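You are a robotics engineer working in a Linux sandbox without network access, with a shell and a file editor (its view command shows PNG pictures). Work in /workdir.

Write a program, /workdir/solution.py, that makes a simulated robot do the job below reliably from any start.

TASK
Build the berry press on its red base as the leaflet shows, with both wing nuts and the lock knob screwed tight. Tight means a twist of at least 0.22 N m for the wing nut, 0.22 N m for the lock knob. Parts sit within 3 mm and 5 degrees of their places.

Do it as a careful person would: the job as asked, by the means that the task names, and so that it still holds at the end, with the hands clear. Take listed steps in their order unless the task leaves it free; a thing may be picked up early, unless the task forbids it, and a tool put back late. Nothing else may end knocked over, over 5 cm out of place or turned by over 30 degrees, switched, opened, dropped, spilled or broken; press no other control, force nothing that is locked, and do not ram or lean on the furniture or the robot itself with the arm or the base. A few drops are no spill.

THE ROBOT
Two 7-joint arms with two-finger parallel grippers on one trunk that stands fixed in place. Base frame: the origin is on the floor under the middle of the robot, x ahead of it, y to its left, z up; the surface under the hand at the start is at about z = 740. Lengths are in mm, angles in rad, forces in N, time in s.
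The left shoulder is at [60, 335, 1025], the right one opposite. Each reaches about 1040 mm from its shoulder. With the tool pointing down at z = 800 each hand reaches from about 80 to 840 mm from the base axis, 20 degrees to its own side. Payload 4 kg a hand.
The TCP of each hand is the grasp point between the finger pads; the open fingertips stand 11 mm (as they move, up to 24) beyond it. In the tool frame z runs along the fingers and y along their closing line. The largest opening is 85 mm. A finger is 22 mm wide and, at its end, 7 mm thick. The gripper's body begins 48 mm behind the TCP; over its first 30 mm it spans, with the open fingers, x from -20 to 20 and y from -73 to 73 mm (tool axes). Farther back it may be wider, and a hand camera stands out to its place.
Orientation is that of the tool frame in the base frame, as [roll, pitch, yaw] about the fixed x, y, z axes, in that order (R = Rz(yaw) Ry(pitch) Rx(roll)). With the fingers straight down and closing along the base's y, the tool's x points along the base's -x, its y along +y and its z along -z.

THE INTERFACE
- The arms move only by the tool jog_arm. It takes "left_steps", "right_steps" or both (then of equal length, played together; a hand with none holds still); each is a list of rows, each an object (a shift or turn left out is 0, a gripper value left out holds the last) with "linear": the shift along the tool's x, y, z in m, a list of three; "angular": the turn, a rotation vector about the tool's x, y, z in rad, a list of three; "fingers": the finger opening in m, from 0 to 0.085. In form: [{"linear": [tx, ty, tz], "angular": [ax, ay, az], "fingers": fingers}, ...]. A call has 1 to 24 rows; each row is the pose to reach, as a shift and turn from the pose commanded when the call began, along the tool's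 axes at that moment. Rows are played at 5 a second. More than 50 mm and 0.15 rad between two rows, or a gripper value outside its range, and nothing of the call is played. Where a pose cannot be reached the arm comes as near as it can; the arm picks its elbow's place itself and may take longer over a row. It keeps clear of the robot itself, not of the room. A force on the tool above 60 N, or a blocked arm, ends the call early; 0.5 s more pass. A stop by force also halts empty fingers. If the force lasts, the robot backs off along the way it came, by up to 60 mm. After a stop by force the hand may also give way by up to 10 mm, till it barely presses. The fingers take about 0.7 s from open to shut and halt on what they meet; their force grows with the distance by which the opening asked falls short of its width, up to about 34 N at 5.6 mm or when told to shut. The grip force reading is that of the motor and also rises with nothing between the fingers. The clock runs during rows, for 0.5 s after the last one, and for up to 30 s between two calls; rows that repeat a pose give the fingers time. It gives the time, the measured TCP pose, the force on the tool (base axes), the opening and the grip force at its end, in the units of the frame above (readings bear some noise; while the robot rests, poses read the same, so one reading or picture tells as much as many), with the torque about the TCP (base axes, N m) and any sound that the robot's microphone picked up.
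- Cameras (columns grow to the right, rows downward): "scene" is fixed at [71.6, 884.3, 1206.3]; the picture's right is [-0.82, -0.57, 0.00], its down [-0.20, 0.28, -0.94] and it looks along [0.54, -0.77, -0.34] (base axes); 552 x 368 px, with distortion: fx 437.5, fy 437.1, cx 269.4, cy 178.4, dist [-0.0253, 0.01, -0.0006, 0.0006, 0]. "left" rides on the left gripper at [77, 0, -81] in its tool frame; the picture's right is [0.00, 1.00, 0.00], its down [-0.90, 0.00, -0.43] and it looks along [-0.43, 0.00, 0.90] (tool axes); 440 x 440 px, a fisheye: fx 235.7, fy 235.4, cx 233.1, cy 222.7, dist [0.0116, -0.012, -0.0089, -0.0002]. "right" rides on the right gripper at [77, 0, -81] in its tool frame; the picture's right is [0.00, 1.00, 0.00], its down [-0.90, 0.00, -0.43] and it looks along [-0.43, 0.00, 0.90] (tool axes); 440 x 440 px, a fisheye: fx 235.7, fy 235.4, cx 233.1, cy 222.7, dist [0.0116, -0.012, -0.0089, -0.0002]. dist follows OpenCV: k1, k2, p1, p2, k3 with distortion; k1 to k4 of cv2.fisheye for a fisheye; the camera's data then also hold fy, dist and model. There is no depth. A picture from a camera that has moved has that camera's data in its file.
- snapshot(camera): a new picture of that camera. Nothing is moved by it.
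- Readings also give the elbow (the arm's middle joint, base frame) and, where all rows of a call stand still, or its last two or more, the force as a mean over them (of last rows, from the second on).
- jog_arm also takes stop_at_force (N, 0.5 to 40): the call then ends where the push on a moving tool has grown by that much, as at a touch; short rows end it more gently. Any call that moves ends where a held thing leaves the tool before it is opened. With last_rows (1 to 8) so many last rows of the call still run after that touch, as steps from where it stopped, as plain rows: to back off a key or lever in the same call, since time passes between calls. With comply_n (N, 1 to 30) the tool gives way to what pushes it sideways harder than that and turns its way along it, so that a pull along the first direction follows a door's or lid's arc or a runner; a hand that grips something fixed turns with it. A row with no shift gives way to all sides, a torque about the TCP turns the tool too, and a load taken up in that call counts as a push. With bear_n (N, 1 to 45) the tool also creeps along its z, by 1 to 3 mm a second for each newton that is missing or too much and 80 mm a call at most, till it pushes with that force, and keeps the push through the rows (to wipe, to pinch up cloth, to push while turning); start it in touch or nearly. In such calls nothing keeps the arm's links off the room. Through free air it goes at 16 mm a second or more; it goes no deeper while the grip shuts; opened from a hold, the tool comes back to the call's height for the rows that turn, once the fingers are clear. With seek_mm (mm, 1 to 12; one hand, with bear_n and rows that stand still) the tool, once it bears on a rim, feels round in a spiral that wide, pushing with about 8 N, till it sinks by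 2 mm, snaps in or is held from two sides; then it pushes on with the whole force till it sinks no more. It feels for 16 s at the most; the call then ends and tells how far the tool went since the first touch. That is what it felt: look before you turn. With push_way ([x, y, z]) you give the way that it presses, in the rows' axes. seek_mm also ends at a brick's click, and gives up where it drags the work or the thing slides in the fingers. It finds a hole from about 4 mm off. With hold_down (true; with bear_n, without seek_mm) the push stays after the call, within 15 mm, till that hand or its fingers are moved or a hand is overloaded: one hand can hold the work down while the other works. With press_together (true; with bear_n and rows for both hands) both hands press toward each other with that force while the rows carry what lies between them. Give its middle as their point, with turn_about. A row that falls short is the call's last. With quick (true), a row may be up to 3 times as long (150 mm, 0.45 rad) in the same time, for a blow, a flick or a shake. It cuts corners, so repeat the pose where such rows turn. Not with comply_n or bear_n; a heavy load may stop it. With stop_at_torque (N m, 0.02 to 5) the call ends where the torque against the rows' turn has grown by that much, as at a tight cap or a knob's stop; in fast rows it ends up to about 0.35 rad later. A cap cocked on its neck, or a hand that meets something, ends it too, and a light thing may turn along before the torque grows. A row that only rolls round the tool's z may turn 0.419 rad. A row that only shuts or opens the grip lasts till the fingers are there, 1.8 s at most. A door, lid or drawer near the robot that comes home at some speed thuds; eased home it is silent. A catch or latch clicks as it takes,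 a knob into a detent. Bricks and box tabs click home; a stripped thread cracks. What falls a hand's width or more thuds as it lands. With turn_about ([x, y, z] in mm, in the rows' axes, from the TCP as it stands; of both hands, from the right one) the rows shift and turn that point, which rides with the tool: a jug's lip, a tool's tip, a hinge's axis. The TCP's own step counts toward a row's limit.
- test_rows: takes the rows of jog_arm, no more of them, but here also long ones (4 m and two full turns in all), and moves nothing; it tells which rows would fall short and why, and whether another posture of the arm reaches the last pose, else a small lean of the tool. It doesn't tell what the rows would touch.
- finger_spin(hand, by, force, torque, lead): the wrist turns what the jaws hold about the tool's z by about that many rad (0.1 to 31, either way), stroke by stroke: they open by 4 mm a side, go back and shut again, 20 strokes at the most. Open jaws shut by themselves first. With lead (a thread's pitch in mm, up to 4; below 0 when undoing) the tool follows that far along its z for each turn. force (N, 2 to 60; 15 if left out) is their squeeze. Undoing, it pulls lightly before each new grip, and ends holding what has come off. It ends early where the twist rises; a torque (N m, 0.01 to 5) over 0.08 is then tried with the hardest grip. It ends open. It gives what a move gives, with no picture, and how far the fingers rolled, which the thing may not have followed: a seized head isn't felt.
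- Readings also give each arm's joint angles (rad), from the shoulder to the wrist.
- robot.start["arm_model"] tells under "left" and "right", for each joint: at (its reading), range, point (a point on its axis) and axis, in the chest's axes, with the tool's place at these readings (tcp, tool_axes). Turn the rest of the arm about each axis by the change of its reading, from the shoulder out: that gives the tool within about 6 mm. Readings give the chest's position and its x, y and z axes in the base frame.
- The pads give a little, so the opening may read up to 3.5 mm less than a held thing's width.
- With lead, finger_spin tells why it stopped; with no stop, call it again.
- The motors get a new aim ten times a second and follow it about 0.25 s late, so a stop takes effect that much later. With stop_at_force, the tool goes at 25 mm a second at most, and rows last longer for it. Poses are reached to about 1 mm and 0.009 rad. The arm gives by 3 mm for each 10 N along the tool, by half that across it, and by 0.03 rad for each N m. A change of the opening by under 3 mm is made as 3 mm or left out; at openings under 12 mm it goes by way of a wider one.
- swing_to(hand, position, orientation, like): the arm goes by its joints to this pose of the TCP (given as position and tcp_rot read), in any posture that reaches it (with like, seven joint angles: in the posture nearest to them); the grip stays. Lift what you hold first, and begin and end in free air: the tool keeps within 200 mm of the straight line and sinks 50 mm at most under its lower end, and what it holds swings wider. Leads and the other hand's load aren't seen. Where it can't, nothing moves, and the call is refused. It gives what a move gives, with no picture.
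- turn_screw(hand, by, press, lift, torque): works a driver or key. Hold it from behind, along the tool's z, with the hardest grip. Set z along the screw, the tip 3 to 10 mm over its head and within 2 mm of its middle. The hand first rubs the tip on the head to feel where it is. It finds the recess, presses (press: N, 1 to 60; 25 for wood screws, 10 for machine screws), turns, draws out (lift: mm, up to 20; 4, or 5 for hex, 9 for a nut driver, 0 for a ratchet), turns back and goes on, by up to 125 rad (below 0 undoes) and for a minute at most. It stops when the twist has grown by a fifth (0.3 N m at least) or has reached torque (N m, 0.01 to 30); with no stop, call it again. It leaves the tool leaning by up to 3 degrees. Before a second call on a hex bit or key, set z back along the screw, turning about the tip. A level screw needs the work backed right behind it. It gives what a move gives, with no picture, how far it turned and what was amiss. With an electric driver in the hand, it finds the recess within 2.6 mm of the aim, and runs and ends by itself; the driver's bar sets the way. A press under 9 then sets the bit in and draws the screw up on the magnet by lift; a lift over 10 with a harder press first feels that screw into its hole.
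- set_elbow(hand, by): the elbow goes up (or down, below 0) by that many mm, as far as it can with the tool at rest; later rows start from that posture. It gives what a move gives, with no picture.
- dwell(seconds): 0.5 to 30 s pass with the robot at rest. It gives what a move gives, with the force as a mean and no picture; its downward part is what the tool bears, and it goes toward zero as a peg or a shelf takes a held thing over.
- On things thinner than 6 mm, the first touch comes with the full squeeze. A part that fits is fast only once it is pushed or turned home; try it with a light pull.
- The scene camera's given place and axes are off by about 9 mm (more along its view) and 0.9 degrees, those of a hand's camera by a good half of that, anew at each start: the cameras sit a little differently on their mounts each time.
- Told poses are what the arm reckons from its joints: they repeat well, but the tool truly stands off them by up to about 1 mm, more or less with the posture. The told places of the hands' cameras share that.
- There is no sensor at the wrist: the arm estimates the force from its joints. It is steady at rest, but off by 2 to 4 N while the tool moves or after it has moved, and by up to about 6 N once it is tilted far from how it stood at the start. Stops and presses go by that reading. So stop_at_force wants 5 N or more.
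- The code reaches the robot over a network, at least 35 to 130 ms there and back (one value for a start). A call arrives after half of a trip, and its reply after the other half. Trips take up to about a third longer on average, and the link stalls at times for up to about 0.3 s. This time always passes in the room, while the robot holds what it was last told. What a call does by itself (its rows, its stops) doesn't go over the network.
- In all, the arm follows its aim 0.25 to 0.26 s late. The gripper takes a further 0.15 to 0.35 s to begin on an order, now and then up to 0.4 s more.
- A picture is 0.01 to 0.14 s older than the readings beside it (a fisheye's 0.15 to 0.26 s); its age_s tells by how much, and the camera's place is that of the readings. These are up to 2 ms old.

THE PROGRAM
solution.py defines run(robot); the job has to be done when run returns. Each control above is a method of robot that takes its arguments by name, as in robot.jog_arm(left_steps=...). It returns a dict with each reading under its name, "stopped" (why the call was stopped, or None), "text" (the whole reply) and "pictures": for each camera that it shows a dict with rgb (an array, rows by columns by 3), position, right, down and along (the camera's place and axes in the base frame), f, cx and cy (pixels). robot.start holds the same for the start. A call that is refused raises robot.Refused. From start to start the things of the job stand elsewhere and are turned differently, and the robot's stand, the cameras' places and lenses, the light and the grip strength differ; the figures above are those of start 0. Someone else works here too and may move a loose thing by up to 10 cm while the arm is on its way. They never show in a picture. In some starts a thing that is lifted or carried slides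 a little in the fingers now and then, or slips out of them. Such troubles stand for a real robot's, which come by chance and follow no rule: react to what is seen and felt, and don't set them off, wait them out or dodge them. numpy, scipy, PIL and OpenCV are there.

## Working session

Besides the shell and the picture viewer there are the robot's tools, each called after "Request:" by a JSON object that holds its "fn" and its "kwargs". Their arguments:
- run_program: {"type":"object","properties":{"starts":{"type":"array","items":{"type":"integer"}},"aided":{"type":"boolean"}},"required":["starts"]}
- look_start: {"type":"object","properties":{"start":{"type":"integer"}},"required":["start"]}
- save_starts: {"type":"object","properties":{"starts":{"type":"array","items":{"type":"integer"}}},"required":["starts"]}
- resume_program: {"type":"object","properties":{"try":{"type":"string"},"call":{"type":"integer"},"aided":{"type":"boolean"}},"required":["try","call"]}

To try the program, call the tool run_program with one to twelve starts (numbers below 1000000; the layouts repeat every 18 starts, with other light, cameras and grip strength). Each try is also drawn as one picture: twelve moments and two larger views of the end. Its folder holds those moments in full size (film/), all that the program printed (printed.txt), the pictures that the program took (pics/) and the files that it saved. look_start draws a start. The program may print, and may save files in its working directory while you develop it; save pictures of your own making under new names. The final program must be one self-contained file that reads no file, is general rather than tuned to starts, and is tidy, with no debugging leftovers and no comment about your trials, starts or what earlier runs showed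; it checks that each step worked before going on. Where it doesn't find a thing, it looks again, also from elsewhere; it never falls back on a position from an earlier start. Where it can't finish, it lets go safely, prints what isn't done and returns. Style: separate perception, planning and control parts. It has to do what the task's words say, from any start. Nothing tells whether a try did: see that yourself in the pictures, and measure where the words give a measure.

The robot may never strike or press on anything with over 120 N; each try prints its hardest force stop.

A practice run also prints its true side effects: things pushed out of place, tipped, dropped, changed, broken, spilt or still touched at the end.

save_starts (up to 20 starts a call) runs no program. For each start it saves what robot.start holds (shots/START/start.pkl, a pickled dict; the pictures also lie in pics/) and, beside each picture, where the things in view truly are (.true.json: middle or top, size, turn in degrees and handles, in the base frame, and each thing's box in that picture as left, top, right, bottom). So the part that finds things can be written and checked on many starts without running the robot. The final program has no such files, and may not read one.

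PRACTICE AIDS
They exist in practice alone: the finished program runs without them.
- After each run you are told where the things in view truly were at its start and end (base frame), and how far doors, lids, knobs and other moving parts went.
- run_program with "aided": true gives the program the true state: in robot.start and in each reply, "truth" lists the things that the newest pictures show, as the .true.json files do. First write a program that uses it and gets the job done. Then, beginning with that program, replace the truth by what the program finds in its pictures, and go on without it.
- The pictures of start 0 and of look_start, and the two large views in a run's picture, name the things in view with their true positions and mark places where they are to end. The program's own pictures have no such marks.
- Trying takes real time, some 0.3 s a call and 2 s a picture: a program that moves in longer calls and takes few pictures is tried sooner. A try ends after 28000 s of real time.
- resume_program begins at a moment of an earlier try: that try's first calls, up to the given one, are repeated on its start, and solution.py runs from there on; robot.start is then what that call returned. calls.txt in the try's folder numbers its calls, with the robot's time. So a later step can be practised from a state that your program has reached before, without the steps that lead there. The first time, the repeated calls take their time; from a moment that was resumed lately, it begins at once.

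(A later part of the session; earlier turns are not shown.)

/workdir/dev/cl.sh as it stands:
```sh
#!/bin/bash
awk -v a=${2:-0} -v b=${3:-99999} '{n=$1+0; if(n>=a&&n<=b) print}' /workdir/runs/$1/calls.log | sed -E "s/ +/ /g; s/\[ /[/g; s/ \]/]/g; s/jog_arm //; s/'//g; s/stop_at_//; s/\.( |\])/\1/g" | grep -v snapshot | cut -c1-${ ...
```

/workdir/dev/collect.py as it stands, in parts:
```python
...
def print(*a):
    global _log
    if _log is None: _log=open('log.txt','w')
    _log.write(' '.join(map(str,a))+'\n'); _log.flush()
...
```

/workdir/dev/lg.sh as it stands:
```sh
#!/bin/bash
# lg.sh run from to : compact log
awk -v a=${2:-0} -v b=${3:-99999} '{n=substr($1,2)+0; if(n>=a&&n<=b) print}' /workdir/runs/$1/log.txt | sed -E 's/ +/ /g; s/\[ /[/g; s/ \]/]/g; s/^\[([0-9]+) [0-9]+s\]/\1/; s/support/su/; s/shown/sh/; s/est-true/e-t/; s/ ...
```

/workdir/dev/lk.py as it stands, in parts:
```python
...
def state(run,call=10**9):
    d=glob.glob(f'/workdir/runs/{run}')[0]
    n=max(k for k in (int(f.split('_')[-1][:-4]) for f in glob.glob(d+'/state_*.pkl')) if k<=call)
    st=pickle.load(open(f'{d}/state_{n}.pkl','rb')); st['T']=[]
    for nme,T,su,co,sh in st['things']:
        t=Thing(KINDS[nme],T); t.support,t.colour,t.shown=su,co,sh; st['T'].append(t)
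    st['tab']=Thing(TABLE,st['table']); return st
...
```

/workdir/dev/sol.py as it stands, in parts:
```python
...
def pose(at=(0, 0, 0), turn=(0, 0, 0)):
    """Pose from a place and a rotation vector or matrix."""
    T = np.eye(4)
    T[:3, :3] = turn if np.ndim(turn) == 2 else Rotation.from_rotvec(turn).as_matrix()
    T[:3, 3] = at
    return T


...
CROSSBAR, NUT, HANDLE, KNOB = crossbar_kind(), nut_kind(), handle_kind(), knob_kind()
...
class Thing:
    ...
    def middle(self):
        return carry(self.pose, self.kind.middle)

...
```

```bash
cd /workdir; dev/lg.sh 018_start3052 930 1200 | head -50; sed -n 1,197p src/b_models.py
```

```text
936 SEARCH NEAR [643.1 -204.1 753.8]
946 missing {}
946 SHOVE lock knob at [641.8 -203.2 753.8] right tilt 1 slide [-25.9 -10.7 0] to [623.3 -210.9 753.8]
950 confirm moved 0.8 turn 0.0 e-t [0.1 -0.7 -0.3] tilt 180/180 yaw 0/-120
957 SEARCH NEAR [623.3 -210.9 753.8]
967 missing {}
967 SHOVE lock knob at [623.1 -211.8 753.8] right tilt 1 slide [-25.9 -10.7 0] to [604.6 -219.5 753.8]
971 confirm moved 1.1 turn 0.0 e-t [-18.9 -9.2 -0.3] tilt 180/180 yaw -0/-120
978 SEARCH NEAR [604.6 -219.5 753.8]
987 missing {}
987 SHOVE lock knob at [602.1 -217.1 753.8] right tilt 1 slide [-19.8 -19.8 0] to [588 -231.2 753.8]
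991 confirm moved 1.4 turn 0.0 e-t [0.1 -1 -0.3] tilt 180/180 yaw -0/-132
998 SEARCH NEAR [588 -231.2 753.8]
1008 missing {}
1008 SHOVE lock knob at [584.7 -230.1 753.8] right tilt 20 slide [-10.7 -25.9 0] to [577 -248.6 753.8]
1012 confirm moved 0.5 turn 0.0 no truth
1019 SEARCH NEAR [577 -248.6 753.8]
1028 missing {}
1028 SHOVE lock knob at [572.9 -251.7 753.8] right tilt 1 slide [-0 -28 0] to [572.9 -271.7 753.8]
1032 confirm moved 1.0 turn 0.0 e-t [0.2 -0.5 -0.3] tilt 180/180 yaw -0/-146
1039 SEARCH NEAR [572.9 -271.7 753.8]
1048 missing {}
1048 SHOVE lock knob at [572.5 -274.1 753.8] right tilt 1 slide [-0 -28 0] to [572.5 -294.1 753.8]
1052 confirm moved 1.1 turn 0.0 e-t [0.2 -1.2 -0.2] tilt 180/180 yaw 0/-152
1059 SEARCH NEAR [572.5 -294.1 753.8]
1069 missing {}
1069 FETCH lock knob at [571.7 -298.6 753.8] right tilt 48 w 29 cost 11.0 direct False moves 2 [0 0 3]
1073 confirm moved 0.8 turn 0.0 no truth
1083 in hand su 0.56 sh 0.94 moved [0.4 0.8 -1.2] turn [0.1 -0.6 -0.1] no truth
1083 SET DOWN
1087 in hand su 0.57 sh 0.94 moved [0 -0.1 0] turn [0 -0.1 -0] e-t [1 0.7 0.2] tilt 180/180 yaw -15/-170
1089 release at [524.1 -318 754.5] tool tilt 47 F [1.2 1.3 2.4]
1095 confirm moved 0.7 turn 0.0 no truth
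1095 FETCH lock knob at [523.9 -318.7 753.7] right tilt 48 w 29 cost 9.5 direct False moves 2 [0 0 3]
1099 confirm moved 0.1 turn 0.0 no truth
1109 in hand su 0.56 sh 0.94 moved [-0.2 0.6 -0.4] turn [-0.1 -0.8 0.2] no truth
1109 SET DOWN
1113 in hand su 0.56 sh 0.94 moved [-0 0.1 -0.1] turn [-0 -0.1 0] e-t [0.5 0.2 0.6] tilt 180/179 yaw -15/-169
1115 release at [523.8 -317.9 755] tool tilt 47 F [1.3 1.4 3.7]
1121 confirm moved 0.3 turn 0.0 no truth
1121 FETCH lock knob at [523.8 -318.3 753.7] right tilt 48 w 29 cost 9.5 direct False moves 2 [0 0 3]
1125 confirm moved 0.2 turn 0.0 no truth
1135 in hand su 0.58 sh 0.94 moved [-0.3 0.7 -1] turn [-0.1 -0.8 0.1] no truth
1135 SET DOWN
1139 in hand su 0.56 sh 0.94 moved [-0.1 0.1 0] turn [-0 -0 0] e-t [1 -0.4 0.4] tilt 180/179 yaw -15/-169
1141 release at [524.2 -318.2 754.9] tool tilt 47 F [1.9 0.8 1.8]
1147 confirm moved 0.5 turn 0.0 no truth
1147 FETCH lock knob at [523.5 -318.3 753.7] right tilt 48 w 29 cost 9.5 direct False moves 2 [0 0 3]
1151 confirm moved 0.1 turn 0.0 no truth
1161 in hand su 0.56 sh 0.94 moved [-0.2 0.7 -0.7] turn [0.1 -0.7 -0.1] no truth


# ======================================================================================
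# Models: the parts of the press, the things around it and the gripper (mm)
# ======================================================================================

TABLE_Z = 740.0
TABLE_HALF = np.array([350.0, 609.0])
SLOT_RADIUS, SLOT_TOP, FLOOR = 57.0, 63.0, 40.0
POST_X, POST_SHOULDER, POST_TOP = 106.0, 190.0, 218.0
BAR_HEIGHT = POST_SHOULDER - 16
NUT_ROLL = 0.36  # how far a nut on its side rolls till a wing meets the table
HALF_TURN = pose(turn=Z * np.pi)


class Kind:
    """A sort of thing: its shape, its colour at the `core` points (or on a `cap` that shows while it stands),
    how it can lie on the table (`rests`) or on other things (`leans`), and the poses of itself that
    look the same (`twins`; `round` about z) or much alike (`mistakes`)."""

    def __init__(self, name, shape, tint, core, rests=((0, 0, 0),), leans=(), twins=(), mistakes=(), round=False, cap=None):
        self.name, self.shape, self.tint, self.mistakes, self.round, self.cap = name, shape, tint, mistakes, round, cap
        self.core = np.reshape(core, (-1, 3)).astype(float)
        self.corners = np.vstack(shape.solids)
        self.low, self.high = self.corners.min(0), self.corners.max(0)
        self.middle = (self.low + self.high) / 2
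        self.radius = norm(self.corners - self.middle).max()
        self.skin = np.vstack([self.corners, shape.marks[:, :3], shape.outline(np.array([1e4, 0, 0]))[0]])
        self.twins = [np.eye(4)] + list(twins)
        self.rests = [self.laid(pose(turn=turn)) for turn in rests]
        self.leans = [shifted(self.laid(pose(turn=turn) @ self.rests[0]), Z * up) for turn, up in leans]

    def laid(self, T):
        """The pose T with the thing's middle over the origin and its lowest point at z = 0."""
        middle = carry(T, self.middle)
        return shifted(T, [-middle[0], -middle[1], -carry(T, self.corners)[:, 2].min()])

    def tinted(self, T):
        """The points at which the thing shows its colour in the pose T."""
        if self.tint is None or self.cap is not None and T[2, 2] < 0.5:
            return np.zeros((0, 3))
        return carry(T, self.core if self.cap is None else self.cap)


def lattice(xs, ys, zs):
    return np.stack(np.meshgrid(xs, ys, zs), -1).reshape(-1, 3)


def along_x(shape, z):
    return shape.moved(pose([0, 0, z], Y * np.pi / 2))


def base_kind():
    tan = np.tan(np.pi / 8)
    side = [[[r, s * r * tan, z] for r, s in ((47.4, -1), (47.4, 1), (67.2, 1), (67.2, -1))] for z in (FLOOR, SLOT_TOP)]
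    slot = (Shape([np.vstack(side)]) + lines(side[1][:2]) + lines(side[1][2:])
            + lines(oblong(50.7, 63.2, -18.3, 18.3, SLOT_TOP), 5, True))
    tray = drum(87, 33, FLOOR, sides=24).plain() + tube(82.7, 87, FLOOR, 52) + ring(82.7, 52, 8) + ring(87, 52, 8)
    post = drum(8, 50, POST_SHOULDER, 8) + drum(3.6, POST_SHOULDER, POST_TOP, 3)
    post = post.moved(pose([POST_X, 0, 0])) + box(84, 122, -14, 14, 30, 50).plain()
    leg = Shape([np.vstack([circle(10.5, 0, 8) + 97 * X, oblong(57, 79, -10, 10, 33)])]).moved(pose(turn=Z * np.pi / 4))
    lip = np.array([[-16, -84, 38], [-9, -109, 37], [9, -109, 37], [16, -84, 38]], float)
    spout = Shape([np.vstack([lip, lip - 6 * Z])]) + lines(lip)
    core = np.vstack([circle(65, 60, 8), lattice([-118, -94, 94, 118], [-9, 9], [45]), lattice([-5, 5], [-104, -96], [35])])
    shape = slot.repeated(8) + tray + post.repeated(2) + leg.repeated(4) + spout
    return Kind('base', shape, 'red', core)


def stave_kind():
    body = [oblong(-6, 6, -18, 18, z) for z in (-53.5, 53.5)]
    ends = [oblong(-4, 4, -16, 16, z) for z in (-57.5, 57.5)]
    shape = Shape([np.vstack(body + ends)]) + lines(ends[0], 5, True) + lines(ends[1], 5, True)
    shape = sum((lines(pair) for pair in zip(*body)), shape + lines(body[0], 7, True) + lines(body[1], 7, True))
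    over = pose(turn=X * np.pi)
    leans = [(Y * 0.13, 0), (Y * 0.27, 0), (Y * 0.43, 0), (X * 0.4, 0), (X * 0.9, 0),
             (Y * 0, 12), (Y * 0.15, 12), (Y * 0, 23), (Y * 0, 32)]
    return Kind('stave', shape, 'oak', lattice([0], [-11, 11], np.linspace(-48, 48, 6)),
                rests=[Y * np.pi / 2, X * np.pi / 2, (0, 0, 0)], leans=leans, twins=[HALF_TURN, over, over @ HALF_TURN],
                mistakes=[pose(turn=Z * roll) for roll in (-0.5, 0.5)] + [pose(Z * by) for by in (-14, 14)])


def hoop_kind():
    shape = (tube(54.5, 71.5, 19, 23, 24) + tube(69, 72.3, 0, 19, 24)
             + ring(54.5, 23) + ring(71.5, 23) + ring(72.3, 0, 10))
    return Kind('hoop', shape, 'steel', circle(63, 22, 12), leans=[(Y * 0.12, 0), (Y * 0.3, 0), (Y * 0, 32)], round=True)


def sleeve_kind():
    wall = drum(46.5, 0, 125)
    shape = tube(43, 46.5, 0, 125, 24) + Shape(marks=wall.marks, rounds=wall.rounds) + ring(43, 125) + ring(43, 0)
    return Kind('sleeve', shape, None, np.vstack([circle(44.7, z, 6) for z in (5, 120)]), rests=[(0, 0, 0), Y * np.pi / 2],
                twins=[pose(Z * 125, X * np.pi)], round=True)


def plunger_kind():
    stem = drum(15.3, 15, 125)
    shape = drum(41.7, 0, 15, sides=24) + Shape(stem.solids, rounds=stem.rounds) + drum(16, 125, 128, 3)
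    core = np.vstack([circle(25, 8, 6), lattice([0], [0], [35, 65, 95, 120])])
    return Kind('plunger', shape, 'steel', core, rests=[(0, 0, 0), Y * 1.8], leans=[(Y * 1.57, 0), (Y * 1.3, 0)],
                mistakes=[pose(Z * by) for by in (-36, -24, -12, 12, 24, 36)], round=True, cap=circle(7, 128, 4))


def crossbar_kind():
    holes = ring(4.3, 31, 2).moved(pose([POST_X, 0, 0])).repeated(2)
    spindle = (drum(7, 0, 16) + drum(12, 31, 41, 3) + drum(7, 41, 66) + drum(11, 66, 70, 3)
               + box(-5, 5, -5, 5, 70, 85) + drum(3, 85, 99, 3))
    core = lattice([-90, -65, -40, 40, 65, 90, -117, 117], [-7, 7], [25])
    return Kind('crossbar', box(-121, 121, -15, 15, 16, 31, 7) + holes + spindle, 'red', core,
                rests=[(0, 0, 0), X * np.pi / 2], twins=[HALF_TURN],
                leans=[(X * 0, 10), (X * 0.25, 6), (X * 0.6, 0), (Y * 0.13, 0)],
                mistakes=[turned(np.eye(4), X * k * np.pi / 4, 23.5 * Z) for k in range(1, 8)])


def nut_kind():
    outline = [(8.6, 3.4), (18.5, 8.1), (21.8, 20.7), (16.8, 24.5), (8.4, 13)]
    faces = [[[x, y, z] for x, z in outline] for y in (-1.7, 1.7)]
    wing = Shape([np.vstack(faces)]) + lines(faces[0], 2.5) + lines(faces[1], 2.5)
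    shape = drum(9.2, 0, 13, 2.5, 16) + ring(4.5, 0, 2.5) + ring(4.5, 13, 2.5) + wing.repeated(2)
    core = [[x * s, 0, z] for x, z in ((5, 3), (6, 9), (13, 10), (16, 14), (17, 19)) for s in (-1, 1)]
    on_side = [(pose(turn=X * np.pi / 2) @ pose(turn=Z * roll))[:3, :3] for roll in (0, NUT_ROLL, -NUT_ROLL)]
    return Kind('wing nut', shape, 'brass', core, rests=[*on_side, (0, 0, 0), X * np.pi], twins=[HALF_TURN])


def handle_kind():
    rod = along_x(drum(3.8, 11.5, 50), 9.25)
    arm = Shape(rod.solids, rounds=rod.rounds) + ball(9, [58, 0, 9.25])
    hole = lines(oblong(-5.2, 5.2, -5.2, 5.2, 0), 3, True) + lines(oblong(-5.2, 5.2, -5.2, 5.2, 18.5), 3, True)
    core = np.vstack([lattice([-8, 8], [-8, 8], [12]), lattice([-61, -55, 55, 61], [-3, 3], [9.25])])
    over = pose([0, 0, 18.5], X * np.pi)
    return Kind('handle', box(-11.5, 11.5, -11.5, 11.5, 0, 18.5, 4) + hole + arm.repeated(2), 'black', core,
                rests=[(0, 0, 0), X * np.pi / 2], leans=[(Y * 0.1, 0), (Y * 0.3, 0), (Y * 0, 32)],
                twins=[HALF_TURN, over, over @ HALF_TURN])


def knob_kind():
    dome = Shape([np.vstack([circle(14.4, 24.1, 12), circle(7, 27.5, 12)])])
    core = np.vstack([circle(10, 20, 6), [[0, 0, 20], [0, 0, 5]]])
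    return Kind('lock knob', drum(7.7, 0, 13.8, 3) + drum(14.4, 13.8, 24.1, 3) + dome, 'black', core,
                rests=[(0, 0, 0), X * np.pi, Y * 1.12], round=True)


def rack_kind():
    socket = box(-12.5, 12.5, -24.4, 24.4, 9.6, 31.6).plain()
    socket += lines(oblong(-12.5, 12.5, -24.4, 24.4, 31.6), 9, True) + lines(oblong(-7.3, 7.3, -19.3, 19.3, 31.6), 9, True)
    sockets = (socket.moved(pose(at)) for at in lattice([-63, -21, 21, 63], [-34, 34], [0]))
    return Kind('rack', sum(sockets, box(-81.5, 81.5, -62, 62, 0, 9.6, 12)), None,
                lattice([-70, 0, 70], [-50, 0, 50], [5]), twins=[HALF_TURN])


def rest_kind():
    shape = box(-81, 81, -24, 24, 0, 5) + box(59, 81, -24, 24, 5, 25).repeated(2)
    return Kind('rest', shape, None, lattice([-70, -25, 25, 70], [-18, 18], [3]), twins=[HALF_TURN])


def leaflet_kind():
    sheet = pose([0, 0, 19], Y * 0.59)
    edges = lines([[0, -210, 150], [0, -210, 0], [0, 210, 0], [0, 210, 150]], 15).moved(sheet)
    stand = np.vstack([oblong(0, 170, -210, 210, 0), carry(sheet, lattice([0], [-210, 210], [0, 297]))])
    return Kind('leaflet', Shape([stand]) + edges, 'steel', carry(sheet, lattice([0], [-200, -105, 0, 105, 200], [8, 95])))


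def table_kind():
    x, y = TABLE_HALF
    strips = lines([[-x, 560, 0], [x, 560, 0]], 15).repeated(2)
    return Kind('table', box(-x, x, -y, y, -30, 0).plain() + lines(oblong(-x, x, -y, y, 0), 15, True) + strips, None, [0, 0, -9])


BASE, STAVE, HOOP, SLEEVE, PLUNGER = base_kind(), stave_kind(), hoop_kind(), sleeve_kind(), plunger_kind()
CROSSBAR, NUT, HANDLE, KNOB = crossbar_kind(), nut_kind(), handle_kind(), knob_kind()
RACK, REST, LEAFLET, TABLE = rack_kind(), rest_kind(), leaflet_kind(), table_kind()
FRAME = Kind('frame', BASE.shape + CROSSBAR.shape.moved(pose(Z * BAR_HEIGHT)), 'red', BASE.core)
STOCK = {BASE: 1, HOOP: 1, CROSSBAR: 1, SLEEVE: 1, PLUNGER: 1, RACK: 1, HANDLE: 1, KNOB: 1, NUT: 2, STAVE: 8, REST: 1}


def fingertip(width):
    """How far the fingertips stand beyond the TCP at this opening."""
    return np.sqrt(57.5 ** 2 - (37 - (85.4 - width) / 2) ** 2) - 33


def finger_links(width):
    """One finger's links as (y, z) end points with their half widths in x."""
    y, tip = width / 2, fingertip(width)
    elbow = np.interp(width, [0, 36, 56, 85], [55, 60, 62, 62]), np.interp(width, [0, 36, 56, 85], [-62, -72, -77, -87])
    return [((y + 13, tip - 42), (y + 26, tip - 50), 14), ((y + 26, tip - 52), elbow, 14),
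            ((13, -77), (y + 7.5, tip - 44.5), 19.5), (elbow, (31, -84), 14)]


@functools.lru_cache(maxsize=None)
def gripper_shape(width):
    """The part of the gripper that can hide things from a camera, in the tool frame."""
    y, tip = width / 2, fingertip(width)
    solids = [lattice([-11, 11], [y, y + 7], [tip - 37.5, tip]), lattice([-8, 8], [y + 6, y + 13.5], [tip - 45, tip - 6])]
    for a, b, half in finger_links(width):
        solids.append(np.array([[x, end[0] + dy, end[1] + dz] for x in (-half, half) for end in (a, b)
                                for dy, dz, _ in circle(6.5, 0, 6)]))
    palm = np.vstack([oblong(-15, 15, -23, 23, -48), oblong(-22, 22, -42, 42, -80), oblong(-38, 38, -42, 42, -105)])
    return Shape(solids).repeated(2) + Shape([palm]) + drum(45, -330, -105).plain()
```

```bash
cd /workdir; grep -n -i "knob\|MISHAP\|SEARCH" runs/018_start3052/log.txt | head -30 | cut -c1-200; dev/lg.sh 018_start3052 880 940; grep -i "knob" runs/018_start3070/log.txt | cut -c1-200; cd dev; python3 - <<'E'
from lk import *
for r in ('018_start3052','018_start3070'):
    st=state(r,100)
    for t in st['T']:
        if t.kind is KNOB: print(r,t.middle.round(1),t.pose[:3,2].round(2),t.support)
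E
```

```text
37:[171 264s] MISHAP halted on the way (stopped in row 7 (right hand): the held thing left the tool; the commanded pose is now the measured one)
38:[172 266s] SEARCH NEAR [ 772.5 -185.8 1029.9]
79:[322 510s] MISHAP the grasp of the stave failed
80:[323 511s] SEARCH NEAR [ 774.1 -273.5  751.1]
101:[404 634s] SEARCH NEAR [ 876.8 -313.   746. ]
201:[902 1449s] SHOVE lock knob at [ 785.3 -196.   753.8] right tilt 20 slide [-128.    0.    0.] to [ 665.3 -196.   753.8]
203:[913 1475s] SEARCH NEAR [ 665.3 -196.   753.8]
205:[925 1493s] SHOVE lock knob at [ 661.6 -196.4  753.8] right tilt 1 slide [-25.9 -10.7   0. ] to [ 643.1 -204.1  753.8]
207:[936 1522s] SEARCH NEAR [ 643.1 -204.1  753.8]
209:[946 1537s] SHOVE lock knob at [ 641.8 -203.2  753.8] right tilt 1 slide [-25.9 -10.7   0. ] to [ 623.3 -210.9  753.8]
211:[957 1565s] SEARCH NEAR [ 623.3 -210.9  753.8]
213:[967 1581s] SHOVE lock knob at [ 623.1 -211.8  753.8] right tilt 1 slide [-25.9 -10.7   0. ] to [ 604.6 -219.5  753.8]
215:[978 1608s] SEARCH NEAR [ 604.6 -219.5  753.8]
217:[987 1618s] SHOVE lock knob at [ 602.1 -217.1  753.8] right tilt 1 slide [-19.8 -19.8   0. ] to [ 588.  -231.2  753.8]
219:[998 1645s] SEARCH NEAR [ 588.  -231.2  753.8]
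221:[1008 1661s] SHOVE lock knob at [ 584.7 -230.1  753.8] right tilt 20 slide [-10.7 -25.9   0. ] to [ 577.  -248.6  753.8]
223:[1019 1688s] SEARCH NEAR [ 577.  -248.6  753.8]
225:[1028 1702s] SHOVE lock knob at [ 572.9 -251.7  753.8] right tilt 1 slide [ -0. -28.   0.] to [ 572.9 -271.7  753.8]
227:[1039 1730s] SEARCH NEAR [ 572.9 -271.7  753.8]
229:[1048 1742s] SHOVE lock knob at [ 572.5 -274.1  753.8] right tilt 1 slide [ -0. -28.   0.] to [ 572.5 -294.1  753.8]
231:[1059 1770s] SEARCH NEAR [ 572.5 -294.1  753.8]
233:[1069 1784s] FETCH lock knob at [ 571.7 -298.6  753.8] right tilt 48 w 29 cost 11.0 direct False moves 2 [0. 0. 3.]
240:[1095 1817s] FETCH lock knob at [ 523.9 -318.7  753.7] right tilt 48 w 29 cost 9.5 direct False moves 2 [0. 0. 3.]
247:[1121 1849s] FETCH lock knob at [ 523.8 -318.3  753.7] right tilt 48 w 29 cost 9.5 direct False moves 2 [0. 0. 3.]
254:[1147 1880s] FETCH lock knob at [ 523.5 -318.3  753.7] right tilt 48 w 29 cost 9.5 direct False moves 2 [0. 0. 3.]
261:[1173 1911s] FETCH lock knob at [ 524.  -319.   753.8] right tilt 48 w 29 cost 9.5 direct False moves 2 [0. 0. 3.]
268:[1199 1942s] FETCH lock knob at [ 523.9 -318.1  753.7] right tilt 48 w 29 cost 9.6 direct False moves 2 [0. 0. 3.]
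275:[1225 1974s] FETCH lock knob at [ 523.9 -319.   753.7] right tilt 48 w 29 cost 9.5 direct False moves 2 [0. 0. 3.]
282:[1251 2004s] FETCH lock knob at [ 523.6 -317.5  753.7] right tilt 48 w 29 cost 9.6 direct False moves 2 [0. 0. 3.]
289:[1277 2035s] FETCH lock knob at [ 523.3 -318.5  753.7] right tilt 48 w 29 cost 9.5 direct False moves 2 [0. 0. 3.]
886 in hand su 0.61 sh 0.81 moved [-0.2 0.7 0.1] turn [-0.4 0.4 -0.1] e-t [-0.1 -2.6 63.7] tilt 1/0 yaw 10/-171
890 in hand su 0.55 sh 0.84 moved [0.5 -0.3 1.7] turn [0 -0 0.1] e-t [-0.1 -0.9 1.2] tilt 0/1 yaw -43/137
890 press su 0.77 sh 0.52 moved [0.1 0.3 0.5] e-t [0.3 -0.1 1] tilt 0/0 yaw -43/-43
896 in hand su 0.62 sh 0.81 moved [-0.2 -0.2 0.5] turn [-0 0 0.1] e-t [0.2 -0.6 0.1] tilt 0/1 yaw -43/137
896 release at [437.2 -505.6 994.1] tool tilt 1 F [0.3 0.9 0.2]
902 on seat su 0.78 sh 0.99 views 1 misfit 0.12 moved [-0.6 0.2 0.1] e-t [-0.3 -0.9 0.3] tilt 0/0 yaw -43/137
902 STATE handle cpu 124
902 SHOVE lock knob at [785.3 -196 753.8] right tilt 20 slide [-128 0 0] to [665.3 -196 753.8]
906 confirm moved 0.6 turn 0.0 no truth
913 SEARCH NEAR [665.3 -196 753.8]
925 missing {}
925 SHOVE lock knob at [661.6 -196.4 753.8] right tilt 1 slide [-25.9 -10.7 0] to [643.1 -204.1 753.8]
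929 confirm moved 0.8 turn 0.0 no truth
936 SEARCH NEAR [643.1 -204.1 753.8]
[847 1379s] FETCH lock knob at [ 738.3 -189.4  753.8] right tilt 12 w 29 cost 0.0 direct True moves 2 [0. 0. 3.]
[1006 1701s] STATE lock knob cpu 105
018_start3052 [ 738.8 -188.5  753.8] [0. 0. 1.] 0.8414564540202327
018_start3070 [ 739.  -188.5  753.8] [-0.  0.  1.] 0.7958047130546487
```

```bash
cd /workdir; dev/lg.sh 018_start3054 | grep -v "in hand\|confirm\|press su\|release\|on seat\|missing" | head -90
```

```text
49 STATE survey cpu 31
49 HEMMED stave [712.3 212.1 746]
49 FETCH stave at [712.3 212.1 746] left tilt 0 w 36 cost 0.7 direct None moves 9 [-14 28 13]
58 MISHAP the grasp of the stave failed
60 SEARCH NEAR [712.5 212.2 746]
69 FETCH stave at [819.5 377.1 751.3] left tilt 25 w 36 cost 1.8 direct True moves 2 [0 0 3]
95 SEEK 4 it sank and bears again, or is
104 STATE stave cpu 46
104 FETCH stave at [525.7 614.3 746] left tilt 38 w 36 cost 2.0 direct True moves 2 [0 0 3]
139 STATE stave cpu 49
139 FETCH stave at [491.1 236.6 746] left tilt 20 w 36 cost 2.6 direct True moves 2 [0 0 3]
175 STATE stave cpu 53
175 FETCH stave at [672.3 496.3 751.3] left tilt 7 w 36 cost 4.7 direct False moves 2 [0 0 3]
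189 SET DOWN
205 FETCH stave at [494.6 619.8 797.5] left tilt 10 w 12 cost -0.1 direct True moves 2 [0 0 3]
244 STATE stave cpu 60
244 FETCH stave at [780 483.2 751] left tilt 41 w 36 cost 4.4 direct True moves 2 [0 0 3]
271 SEEK 4 it sank and bears again, or is
280 STATE stave cpu 66
280 FETCH stave at [637.9 535.2 745.3] left tilt 22 w 36 cost 5.5 direct False moves 2 [0 0 3]
295 SET DOWN
312 FETCH stave at [519.7 594.7 797.5] left tilt 20 w 36 cost 0.3 direct True moves 2 [0 0 3]
348 STATE stave cpu 73
348 SHOVE stave at [849.5 501.9 746] left tilt 34 slide [-128 0 0] to [777.3 515.9 746]
360 SEARCH NEAR [777.3 515.9 746]
370 FETCH stave at [795.8 479.1 746] left tilt 38 w 36 cost 3.6 direct False moves 2 [0 0 3]
385 SET DOWN
397 FETCH stave at [519.9 595.1 797.5] left tilt 30 w 12 cost 1.0 direct True moves 2 [0 0 3]
434 STATE stave cpu 90
434 SEARCH EVERYWHERE stave
465 SEARCH NEAR [704.6 143.6 849]
475 SEARCH NEAR [705.1 389.8 755.8]
486 SEARCH NEAR [500.4 374.5 751.5]
495 SEARCH NEAR [523.6 -295 789.5]
506 SEARCH NEAR [496 88.6 802.5]
515 SEARCH NEAR [764.9 -68.3 804]
524 SEARCH EVERYWHERE stave
557 SEARCH NEAR [704.6 143.6 849]
567 SEARCH NEAR [705.1 389.8 755.8]
578 SEARCH NEAR [500.3 374.4 751.5]
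587 SEARCH NEAR [523.3 -295.5 789.5]
599 SEARCH NEAR [513.9 -338.5 746]
608 SEARCH NEAR [513.2 -363.3 746]
617 SEARCH EVERYWHERE stave
649 SEARCH NEAR [704.6 143.6 849]
659 SEARCH NEAR [705.1 389.8 755.8]
669 SEARCH NEAR [500.6 374.3 751.5]
681 SEARCH NEAR [523.5 -295.9 789.5]
692 SEARCH NEAR [520.1 -272.8 746]
701 SHOVE stave at [524.1 -299.1 748.8] right tilt 1 slide [118.3 -49 0] to [587.7 -344.1 748.8]
705 MISHAP the stave is not where it was
707 SEARCH NEAR [524.1 -299.1 748.8]
716 SEARCH EVERYWHERE stave
748 SEARCH NEAR [704.6 143.6 849]
758 SEARCH NEAR [705.1 389.8 755.8]
769 SEARCH NEAR [500.3 374.2 751.5]
778 SEARCH NEAR [523.7 -295.1 789.5]
791 SEARCH NEAR [516.6 -295.2 743.5]
800 SEARCH EVERYWHERE stave
832 SEARCH NEAR [704.6 143.6 849]
842 SEARCH NEAR [705.1 389.8 755.8]
852 SEARCH NEAR [500.5 374.4 751.5]
861 SEARCH NEAR [523.7 -295.1 789.5]
872 SEARCH NEAR [517.2 -292.3 744.5]
881 SHOVE stave at [512.7 -356.7 745.2] right tilt 1 slide [10.7 -25.9 0] to [520.9 -369.2 745.2]
885 MISHAP the stave is not where it was
887 SEARCH NEAR [512.7 -356.7 745.2]
896 MISHAP halted on the way (it found no way there; nothing moved)
900 SEARCH NEAR [514 -337.3 749.3]
912 SEARCH NEAR [515.5 -357.4 751.1]
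921 SEARCH EVERYWHERE stave
953 SEARCH NEAR [704.6 143.6 849]
963 SEARCH NEAR [705.1 389.8 755.8]
974 SEARCH NEAR [500.4 374.5 751.5]
983 SEARCH NEAR [639.8 367.4 765]
992 SEARCH EVERYWHERE stave
1023 SEARCH NEAR [704.6 143.6 849]
1033 SEARCH NEAR [823 44.5 752.8]
1045 SEARCH EVERYWHERE stave
1077 SEARCH NEAR [704.6 143.6 849]
1087 SEARCH NEAR [705.1 389.8 755.8]
1098 SEARCH NEAR [500.6 374.4 751.5]
1107 SEARCH NEAR [523.5 -295.9 789.5]
1118 SEARCH NEAR [495.2 88.7 802.5]
1127 SEARCH NEAR [764.5 -68.3 804]
1136 SEARCH EVERYWHERE stave
1169 SEARCH NEAR [704.6 143.6 849]
1179 SEARCH NEAR [705.1 389.8 755.8]
1190 SEARCH NEAR [500.1 374.4 751.5]
1199 SEARCH NEAR [523.5 -295.3 789.5]
```

```bash
cd /workdir; dev/lg.sh 018_start3047 | grep -v "in hand\|confirm\|press su\|release\|on seat" | head -90
```

```text
47 missing {'rest': 1}
47 STATE survey cpu 27
47 FETCH stave at [745.5 42.1 746] left tilt 10 w 36 cost 1.1 direct True moves 2 [0 0 3]
54 MISHAP something is in the way at the stave
55 SEARCH NEAR [745.1 41.7 746]
64 missing {}
64 HEMMED stave [721.3 -6 746]
64 SHOVE stave at [721.3 -6 746] left tilt 20 slide [10.7 -25.9 0] to [724.1 -16.3 746]
75 SEARCH NEAR [724.1 -16.3 746]
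84 missing {}
84 HEMMED stave [722.1 -19.7 746]
84 SHOVE stave at [722.1 -19.7 746] left tilt 34 slide [-48 0 0] to [682.1 -19.7 746]
96 SEARCH NEAR [682.1 -19.7 746]
106 missing {}
106 HEMMED stave [682.8 -20.3 746]
106 SHOVE stave at [682.8 -20.3 746] left tilt 34 slide [-0 -38 0] to [679.4 -36.4 746]
118 SEARCH NEAR [679.4 -36.4 746]
128 missing {}
128 HEMMED stave [678.9 -39.5 746]
128 SHOVE stave at [678.9 -39.5 746] right tilt 34 slide [-41 -41 0] to [648.9 -50 746]
140 SEARCH NEAR [648.9 -50 746]
149 missing {}
149 HEMMED stave [649 -64.4 746]
149 FETCH stave at [649 -64.4 746] right tilt 0 w 36 cost 1.7 direct None moves 15 [21 7 18]
160 MISHAP the stave did not come up
163 SEARCH NEAR [677.8 -57.9 759.2]
172 missing {}
172 FETCH stave at [746.9 -101.9 746] right tilt 10 w 36 cost 1.0 direct True moves 2 [0 0 3]
208 STATE stave cpu 67
208 FETCH stave at [723.8 116.8 746] right tilt 38 w 36 cost 1.4 direct True moves 2 [0 0 3]
244 STATE stave cpu 72
244 FETCH stave at [585.1 330 759.5] left tilt 20 w 36 cost 2.4 direct True moves 2 [0 0 3]
280 STATE stave cpu 77
280 FETCH stave at [877.5 248.4 746] left tilt 30 w 36 cost 2.6 direct True moves 2 [0 0 3]
315 STATE stave cpu 85
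315 FETCH stave at [620.1 181.5 746] left tilt 10 w 36 cost 3.6 direct False moves 2 [0 0 3]
329 SET DOWN
330 MISHAP halted on the way (stopped (left hand): the held thing left the tool; the commanded pose is now the measured one)
333 SEARCH NEAR [635.4 181 857.6]
346 missing {}
346 FETCH stave at [587.9 135 746] left tilt 20 w 36 cost 0.3 direct False moves 2 [0 0 3]
361 SET DOWN
374 FETCH stave at [522.1 -480.9 797.5] right tilt 0 w 12 cost 0.2 direct True moves 2 [0 0 3]
391 MISHAP halted on the way (stopped in row 13 (right hand): the held thing left the tool; the commanded pose is now the measured one)
392 SEARCH NEAR [588.3 -352.3 987.6]
401 missing {}
401 FETCH stave at [558.5 -461.4 746] right tilt 30 w 36 cost 2.8 direct True moves 2 [0 0 3]
437 STATE stave cpu 116
437 FETCH stave at [633.8 448.2 746] left tilt 20 w 36 cost 4.0 direct False moves 2 [0 0 3]
452 SET DOWN
466 FETCH stave at [572.5 494.9 797.5] left tilt 0 w 12 cost -0.1 direct True moves 2 [0 0 3]
506 STATE stave cpu 134
506 FETCH stave at [699.3 172.9 746] left tilt 30 w 36 cost 3.8 direct False moves 2 [0 0 3]
520 SET DOWN
532 MISHAP the stave is not where it was
534 SEARCH NEAR [571.9 495.4 797.5]
543 missing {}
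543 FETCH stave at [502.7 367.8 746] left tilt 20 w 36 cost 3.6 direct False moves 2 [0 0 3]
557 SET DOWN
573 FETCH stave at [572 494.8 797.5] left tilt 30 w 12 cost 0.2 direct True moves 2 [0 0 3]
608 STATE stave cpu 163
608 FETCH stave at [661.3 -65.7 746] right tilt 0 w 36 cost 1.0 direct None moves 8 [49 -35 3]
623 SET DOWN
624 MISHAP halted on the way (stopped in row 5 (right hand): the held thing left the tool; the commanded pose is now the measured one)
625 SEARCH NEAR [658.3 -118 982.1]
635 missing {}
635 FETCH stave at [762.8 -172.4 746] right tilt 20 w 36 cost 3.5 direct False moves 2 [0 0 3]
649 SET DOWN
662 FETCH stave at [571.3 496 797.5] left tilt 30 w 12 cost 1.8 direct True moves 2 [0 0 3]
678 SET DOWN
690 FETCH stave at [572 495.3 797.5] left tilt 30 w 12 cost 1.2 direct True moves 2 [0 0 3]
704 SET DOWN
716 FETCH stave at [571.3 494.7 797.5] left tilt 30 w 12 cost 1.2 direct True moves 2 [0 0 3]
730 SET DOWN
741 FETCH stave at [571.6 494.1 797.5] left tilt 30 w 12 cost 1.2 direct True moves 2 [0 0 3]
755 SET DOWN
767 FETCH stave at [571.2 495.7 797.5] left tilt 30 w 12 cost 1.2 direct True moves 2 [0 0 3]
781 SET DOWN
793 FETCH stave at [572.6 495.3 797.5] left tilt 30 w 12 cost 1.2 direct True moves 2 [0 0 3]
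807 SET DOWN
819 FETCH stave at [571.7 495.7 797.5] left tilt 30 w 12 cost 1.2 direct True moves 2 [0 0 3]
833 SET DOWN
845 FETCH stave at [571.3 495.7 797.5] left tilt 30 w 12 cost 1.2 direct True moves 2 [0 0 3]
859 SET DOWN
871 FETCH stave at [571.8 495.9 797.5] left tilt 30 w 12 cost 1.2 direct True moves 2 [0 0 3]
885 SET DOWN
897 FETCH stave at [572.1 495.5 797.5] left tilt 30 w 12 cost 1.2 direct True moves 2 [0 0 3]
911 SET DOWN
923 FETCH stave at [572.3 495.6 797.5] left tilt 30 w 12 cost 1.2 direct True moves 2 [0 0 3]
937 SET DOWN
```

```bash
cd /workdir; dev/lg.sh 018_start3054 40 72; dev/cl.sh 018_start3054 49 62 200; dev/lg.sh 018_start3047 608 716;  cat dev/d1.py | head -30
```

```text
49 missing {}
49 STATE survey cpu 31
49 HEMMED stave [712.3 212.1 746]
49 FETCH stave at [712.3 212.1 746] left tilt 0 w 36 cost 0.7 direct None moves 9 [-14 28 13]
53 confirm moved 0.2 turn 0.1 e-t [0.5 0.2 0] tilt 90/90 yaw -92/24
58 MISHAP the grasp of the stave failed
60 SEARCH NEAR [712.5 212.2 746]
69 missing {'stave': 1}
69 FETCH stave at [819.5 377.1 751.3] left tilt 25 w 36 cost 1.8 direct True moves 2 [0 0 3]
50 105.3 l 15 p[732.2 247.7 841.2] F[-0.4 0.8 -1] M[-0.13, 0.0, 0.02] w50.5/0.1 q7 -0.876 
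51 106.4 dwell {seconds: 0.5} 
53 107.6 dwell {seconds: 0.5} 
54 109.2 l 1 p[734.7 247.2 810.8] F[0.3 1.1 -0.6] M[-0.18, 0.09, 0.06] w50.5/0.1 q7 -0.855 
55 111.5 {force: 12} l 1 p[734 249.2 772.5] F[-0.3 1.4 -1.2] M[-0.2, -0.02, 0.05] w50.5/0.0 q7 -0.827 
56 112.7 {force: 12} l 3 p[734 248.1 765.8] F[1.1 2.6 -3.3] M[-0.4, 0.03, 0.12] w50.5/0.0 q7 -0.846 
57 114.7 l 2 p[733.9 247.7 765.8] F[0.9 2.6 -3.2] M[-0.4, -0.01, 0.12] w0.0/27.4 q7 -0.846 
58 116.5 l 2 p[733.9 247.7 765.7] F[0.8 2.7 -3.3] M[-0.42, -0.01, 0.13] w49.9/0.1 q7 -0.846 
59 118.6 {force: 20} l 3 p[733.4 248.4 784.5] F[-0.3 0 -1.1] M[-0.04, -0.15, -0.01] w49.9/0.1 q7 -0.853 
60 119.6 l 2 p[733.2 247.9 830.4] F[1.5 0.9 -0.9] M[-0.17, 0.25, 0.09] w49.9/0.0 q7 -0.873 
61 122.0 l 7 p[684.6 362.9 892.8] F[0.7 2.1 -0.7] M[-0.27, 0.02, -0.05] w84.7/0.1 q7 -0.916 
62 123.0 dwell {seconds: 0.5} 
608 on seat su 0.58 sh 0.62 views 1 misfit 0.18 moved [-0.2 -0.6 0.4] e-t [1.9 -0.3 -0.1] tilt 0/0 yaw 177/177
608 STATE stave cpu 163
608 FETCH stave at [661.3 -65.7 746] right tilt 0 w 36 cost 1.0 direct None moves 8 [49 -35 3]
613 confirm moved 0.4 turn 0.4 e-t [-0.1 -0.5 0] tilt 90/90 yaw 100/139
623 in hand su 0.68 sh 0.53 moved [-0.4 0.8 -1] turn [0.1 -0.1 -0.3] e-t [-0 -0.6 1.3] tilt 90/90 yaw -78/-25
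623 SET DOWN
624 MISHAP halted on the way (stopped in row 5 (right hand): the held thing left the tool; the commanded pose is now the measured one)
625 SEARCH NEAR [658.3 -118 982.1]
635 missing {}
635 FETCH stave at [762.8 -172.4 746] right tilt 20 w 36 cost 3.5 direct False moves 2 [0 0 3]
639 confirm moved 0.8 turn 0.1 e-t [0.3 0.2 0] tilt 90/90 yaw -19/72
649 in hand su 0.74 sh 0.84 moved [-0.4 0.3 0.4] turn [0 -0.2 0.3] e-t [0.7 0.1 -0.2] tilt 90/90 yaw -120/-85
649 SET DOWN
654 in hand su 0.83 sh 0.84 moved [-0.1 0 0.2] turn [0 0 0.1] e-t [0 0 0.1] tilt 0/180 yaw -120/60
656 release at [571.8 495.7 797.4] tool tilt 70 F [-1.4 -0.6 2.4]
662 confirm moved 0.8 turn 0.7 e-t [0.3 0 0.5] tilt 0/180 yaw -119/60
662 FETCH stave at [571.3 496 797.5] left tilt 30 w 12 cost 1.8 direct True moves 2 [0 0 3]
668 confirm moved 1.9 turn 0.8 e-t [1.3 1.7 0.5] tilt 0/180 yaw -120/60
678 in hand su 0.74 sh 0.92 moved [0.2 0.6 -0.8] turn [0.3 0.5 -0.1] e-t [1.3 1.5 0.8] tilt 0/180 yaw -120/60
678 SET DOWN
682 in hand su 0.66 sh 0.92 moved [-0 -0 -0.2] turn [-0 0 0.1] e-t [1.2 -0.1 1] tilt 0/179 yaw -180/0
684 release at [572.2 495.2 798.3] tool tilt 31 F [1 -1.8 0.2]
690 confirm moved 0.2 turn 0.3 e-t [1 1.3 0.5] tilt 0/180 yaw 180/0
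690 FETCH stave at [572 495.3 797.5] left tilt 30 w 12 cost 1.2 direct True moves 2 [0 0 3]
694 confirm moved 0.3 turn 0.1 e-t [0.9 1 0.5] tilt 0/180 yaw 180/0
704 in hand su 0.71 sh 0.89 moved [-1 0.6 0.1] turn [0.2 -0 0.1] e-t [1.5 1.2 1] tilt 0/180 yaw 179/0
704 SET DOWN
708 in hand su 0.66 sh 0.88 moved [0 -0 -0] turn [0 -0 0] e-t [0.9 0.6 0.4] tilt 0/180 yaw 180/0
710 release at [571.7 495.8 798.3] tool tilt 30 F [0.4 -1 1.1]
716 confirm moved 0.9 turn 0.2 e-t [0.3 -0.3 -0.5] tilt 0/180 yaw 180/0
716 FETCH stave at [571.3 494.7 797.5] left tilt 30 w 12 cost 1.2 direct True moves 2 [0 0 3]
from lk import *
import sys
run=sys.argv[1]; a,b=int(sys.argv[2]),int(sys.argv[3]); at=np.array(eval(sys.argv[4]),float)
st=state(run,a); vs=pics(run,a,b,st)
vs=nearest_views(vs,at,6); ims=[]
for v in vs:
    p=v.project(at).astype(int); im=cv2.copyMakeBorder(v.rgb[...,::-1],70,70,70,70,0)[p[1]:p[1]+140,p[0]:p[0]+140]
    ims.append(label(cv2.resize(im,None,fx=2.5,fy=2.5,interpolation=cv2.INTER_CUBIC),v.n))
sheet(ims,3,sys.argv[5] if len(sys.argv)>5 else 'a')
```

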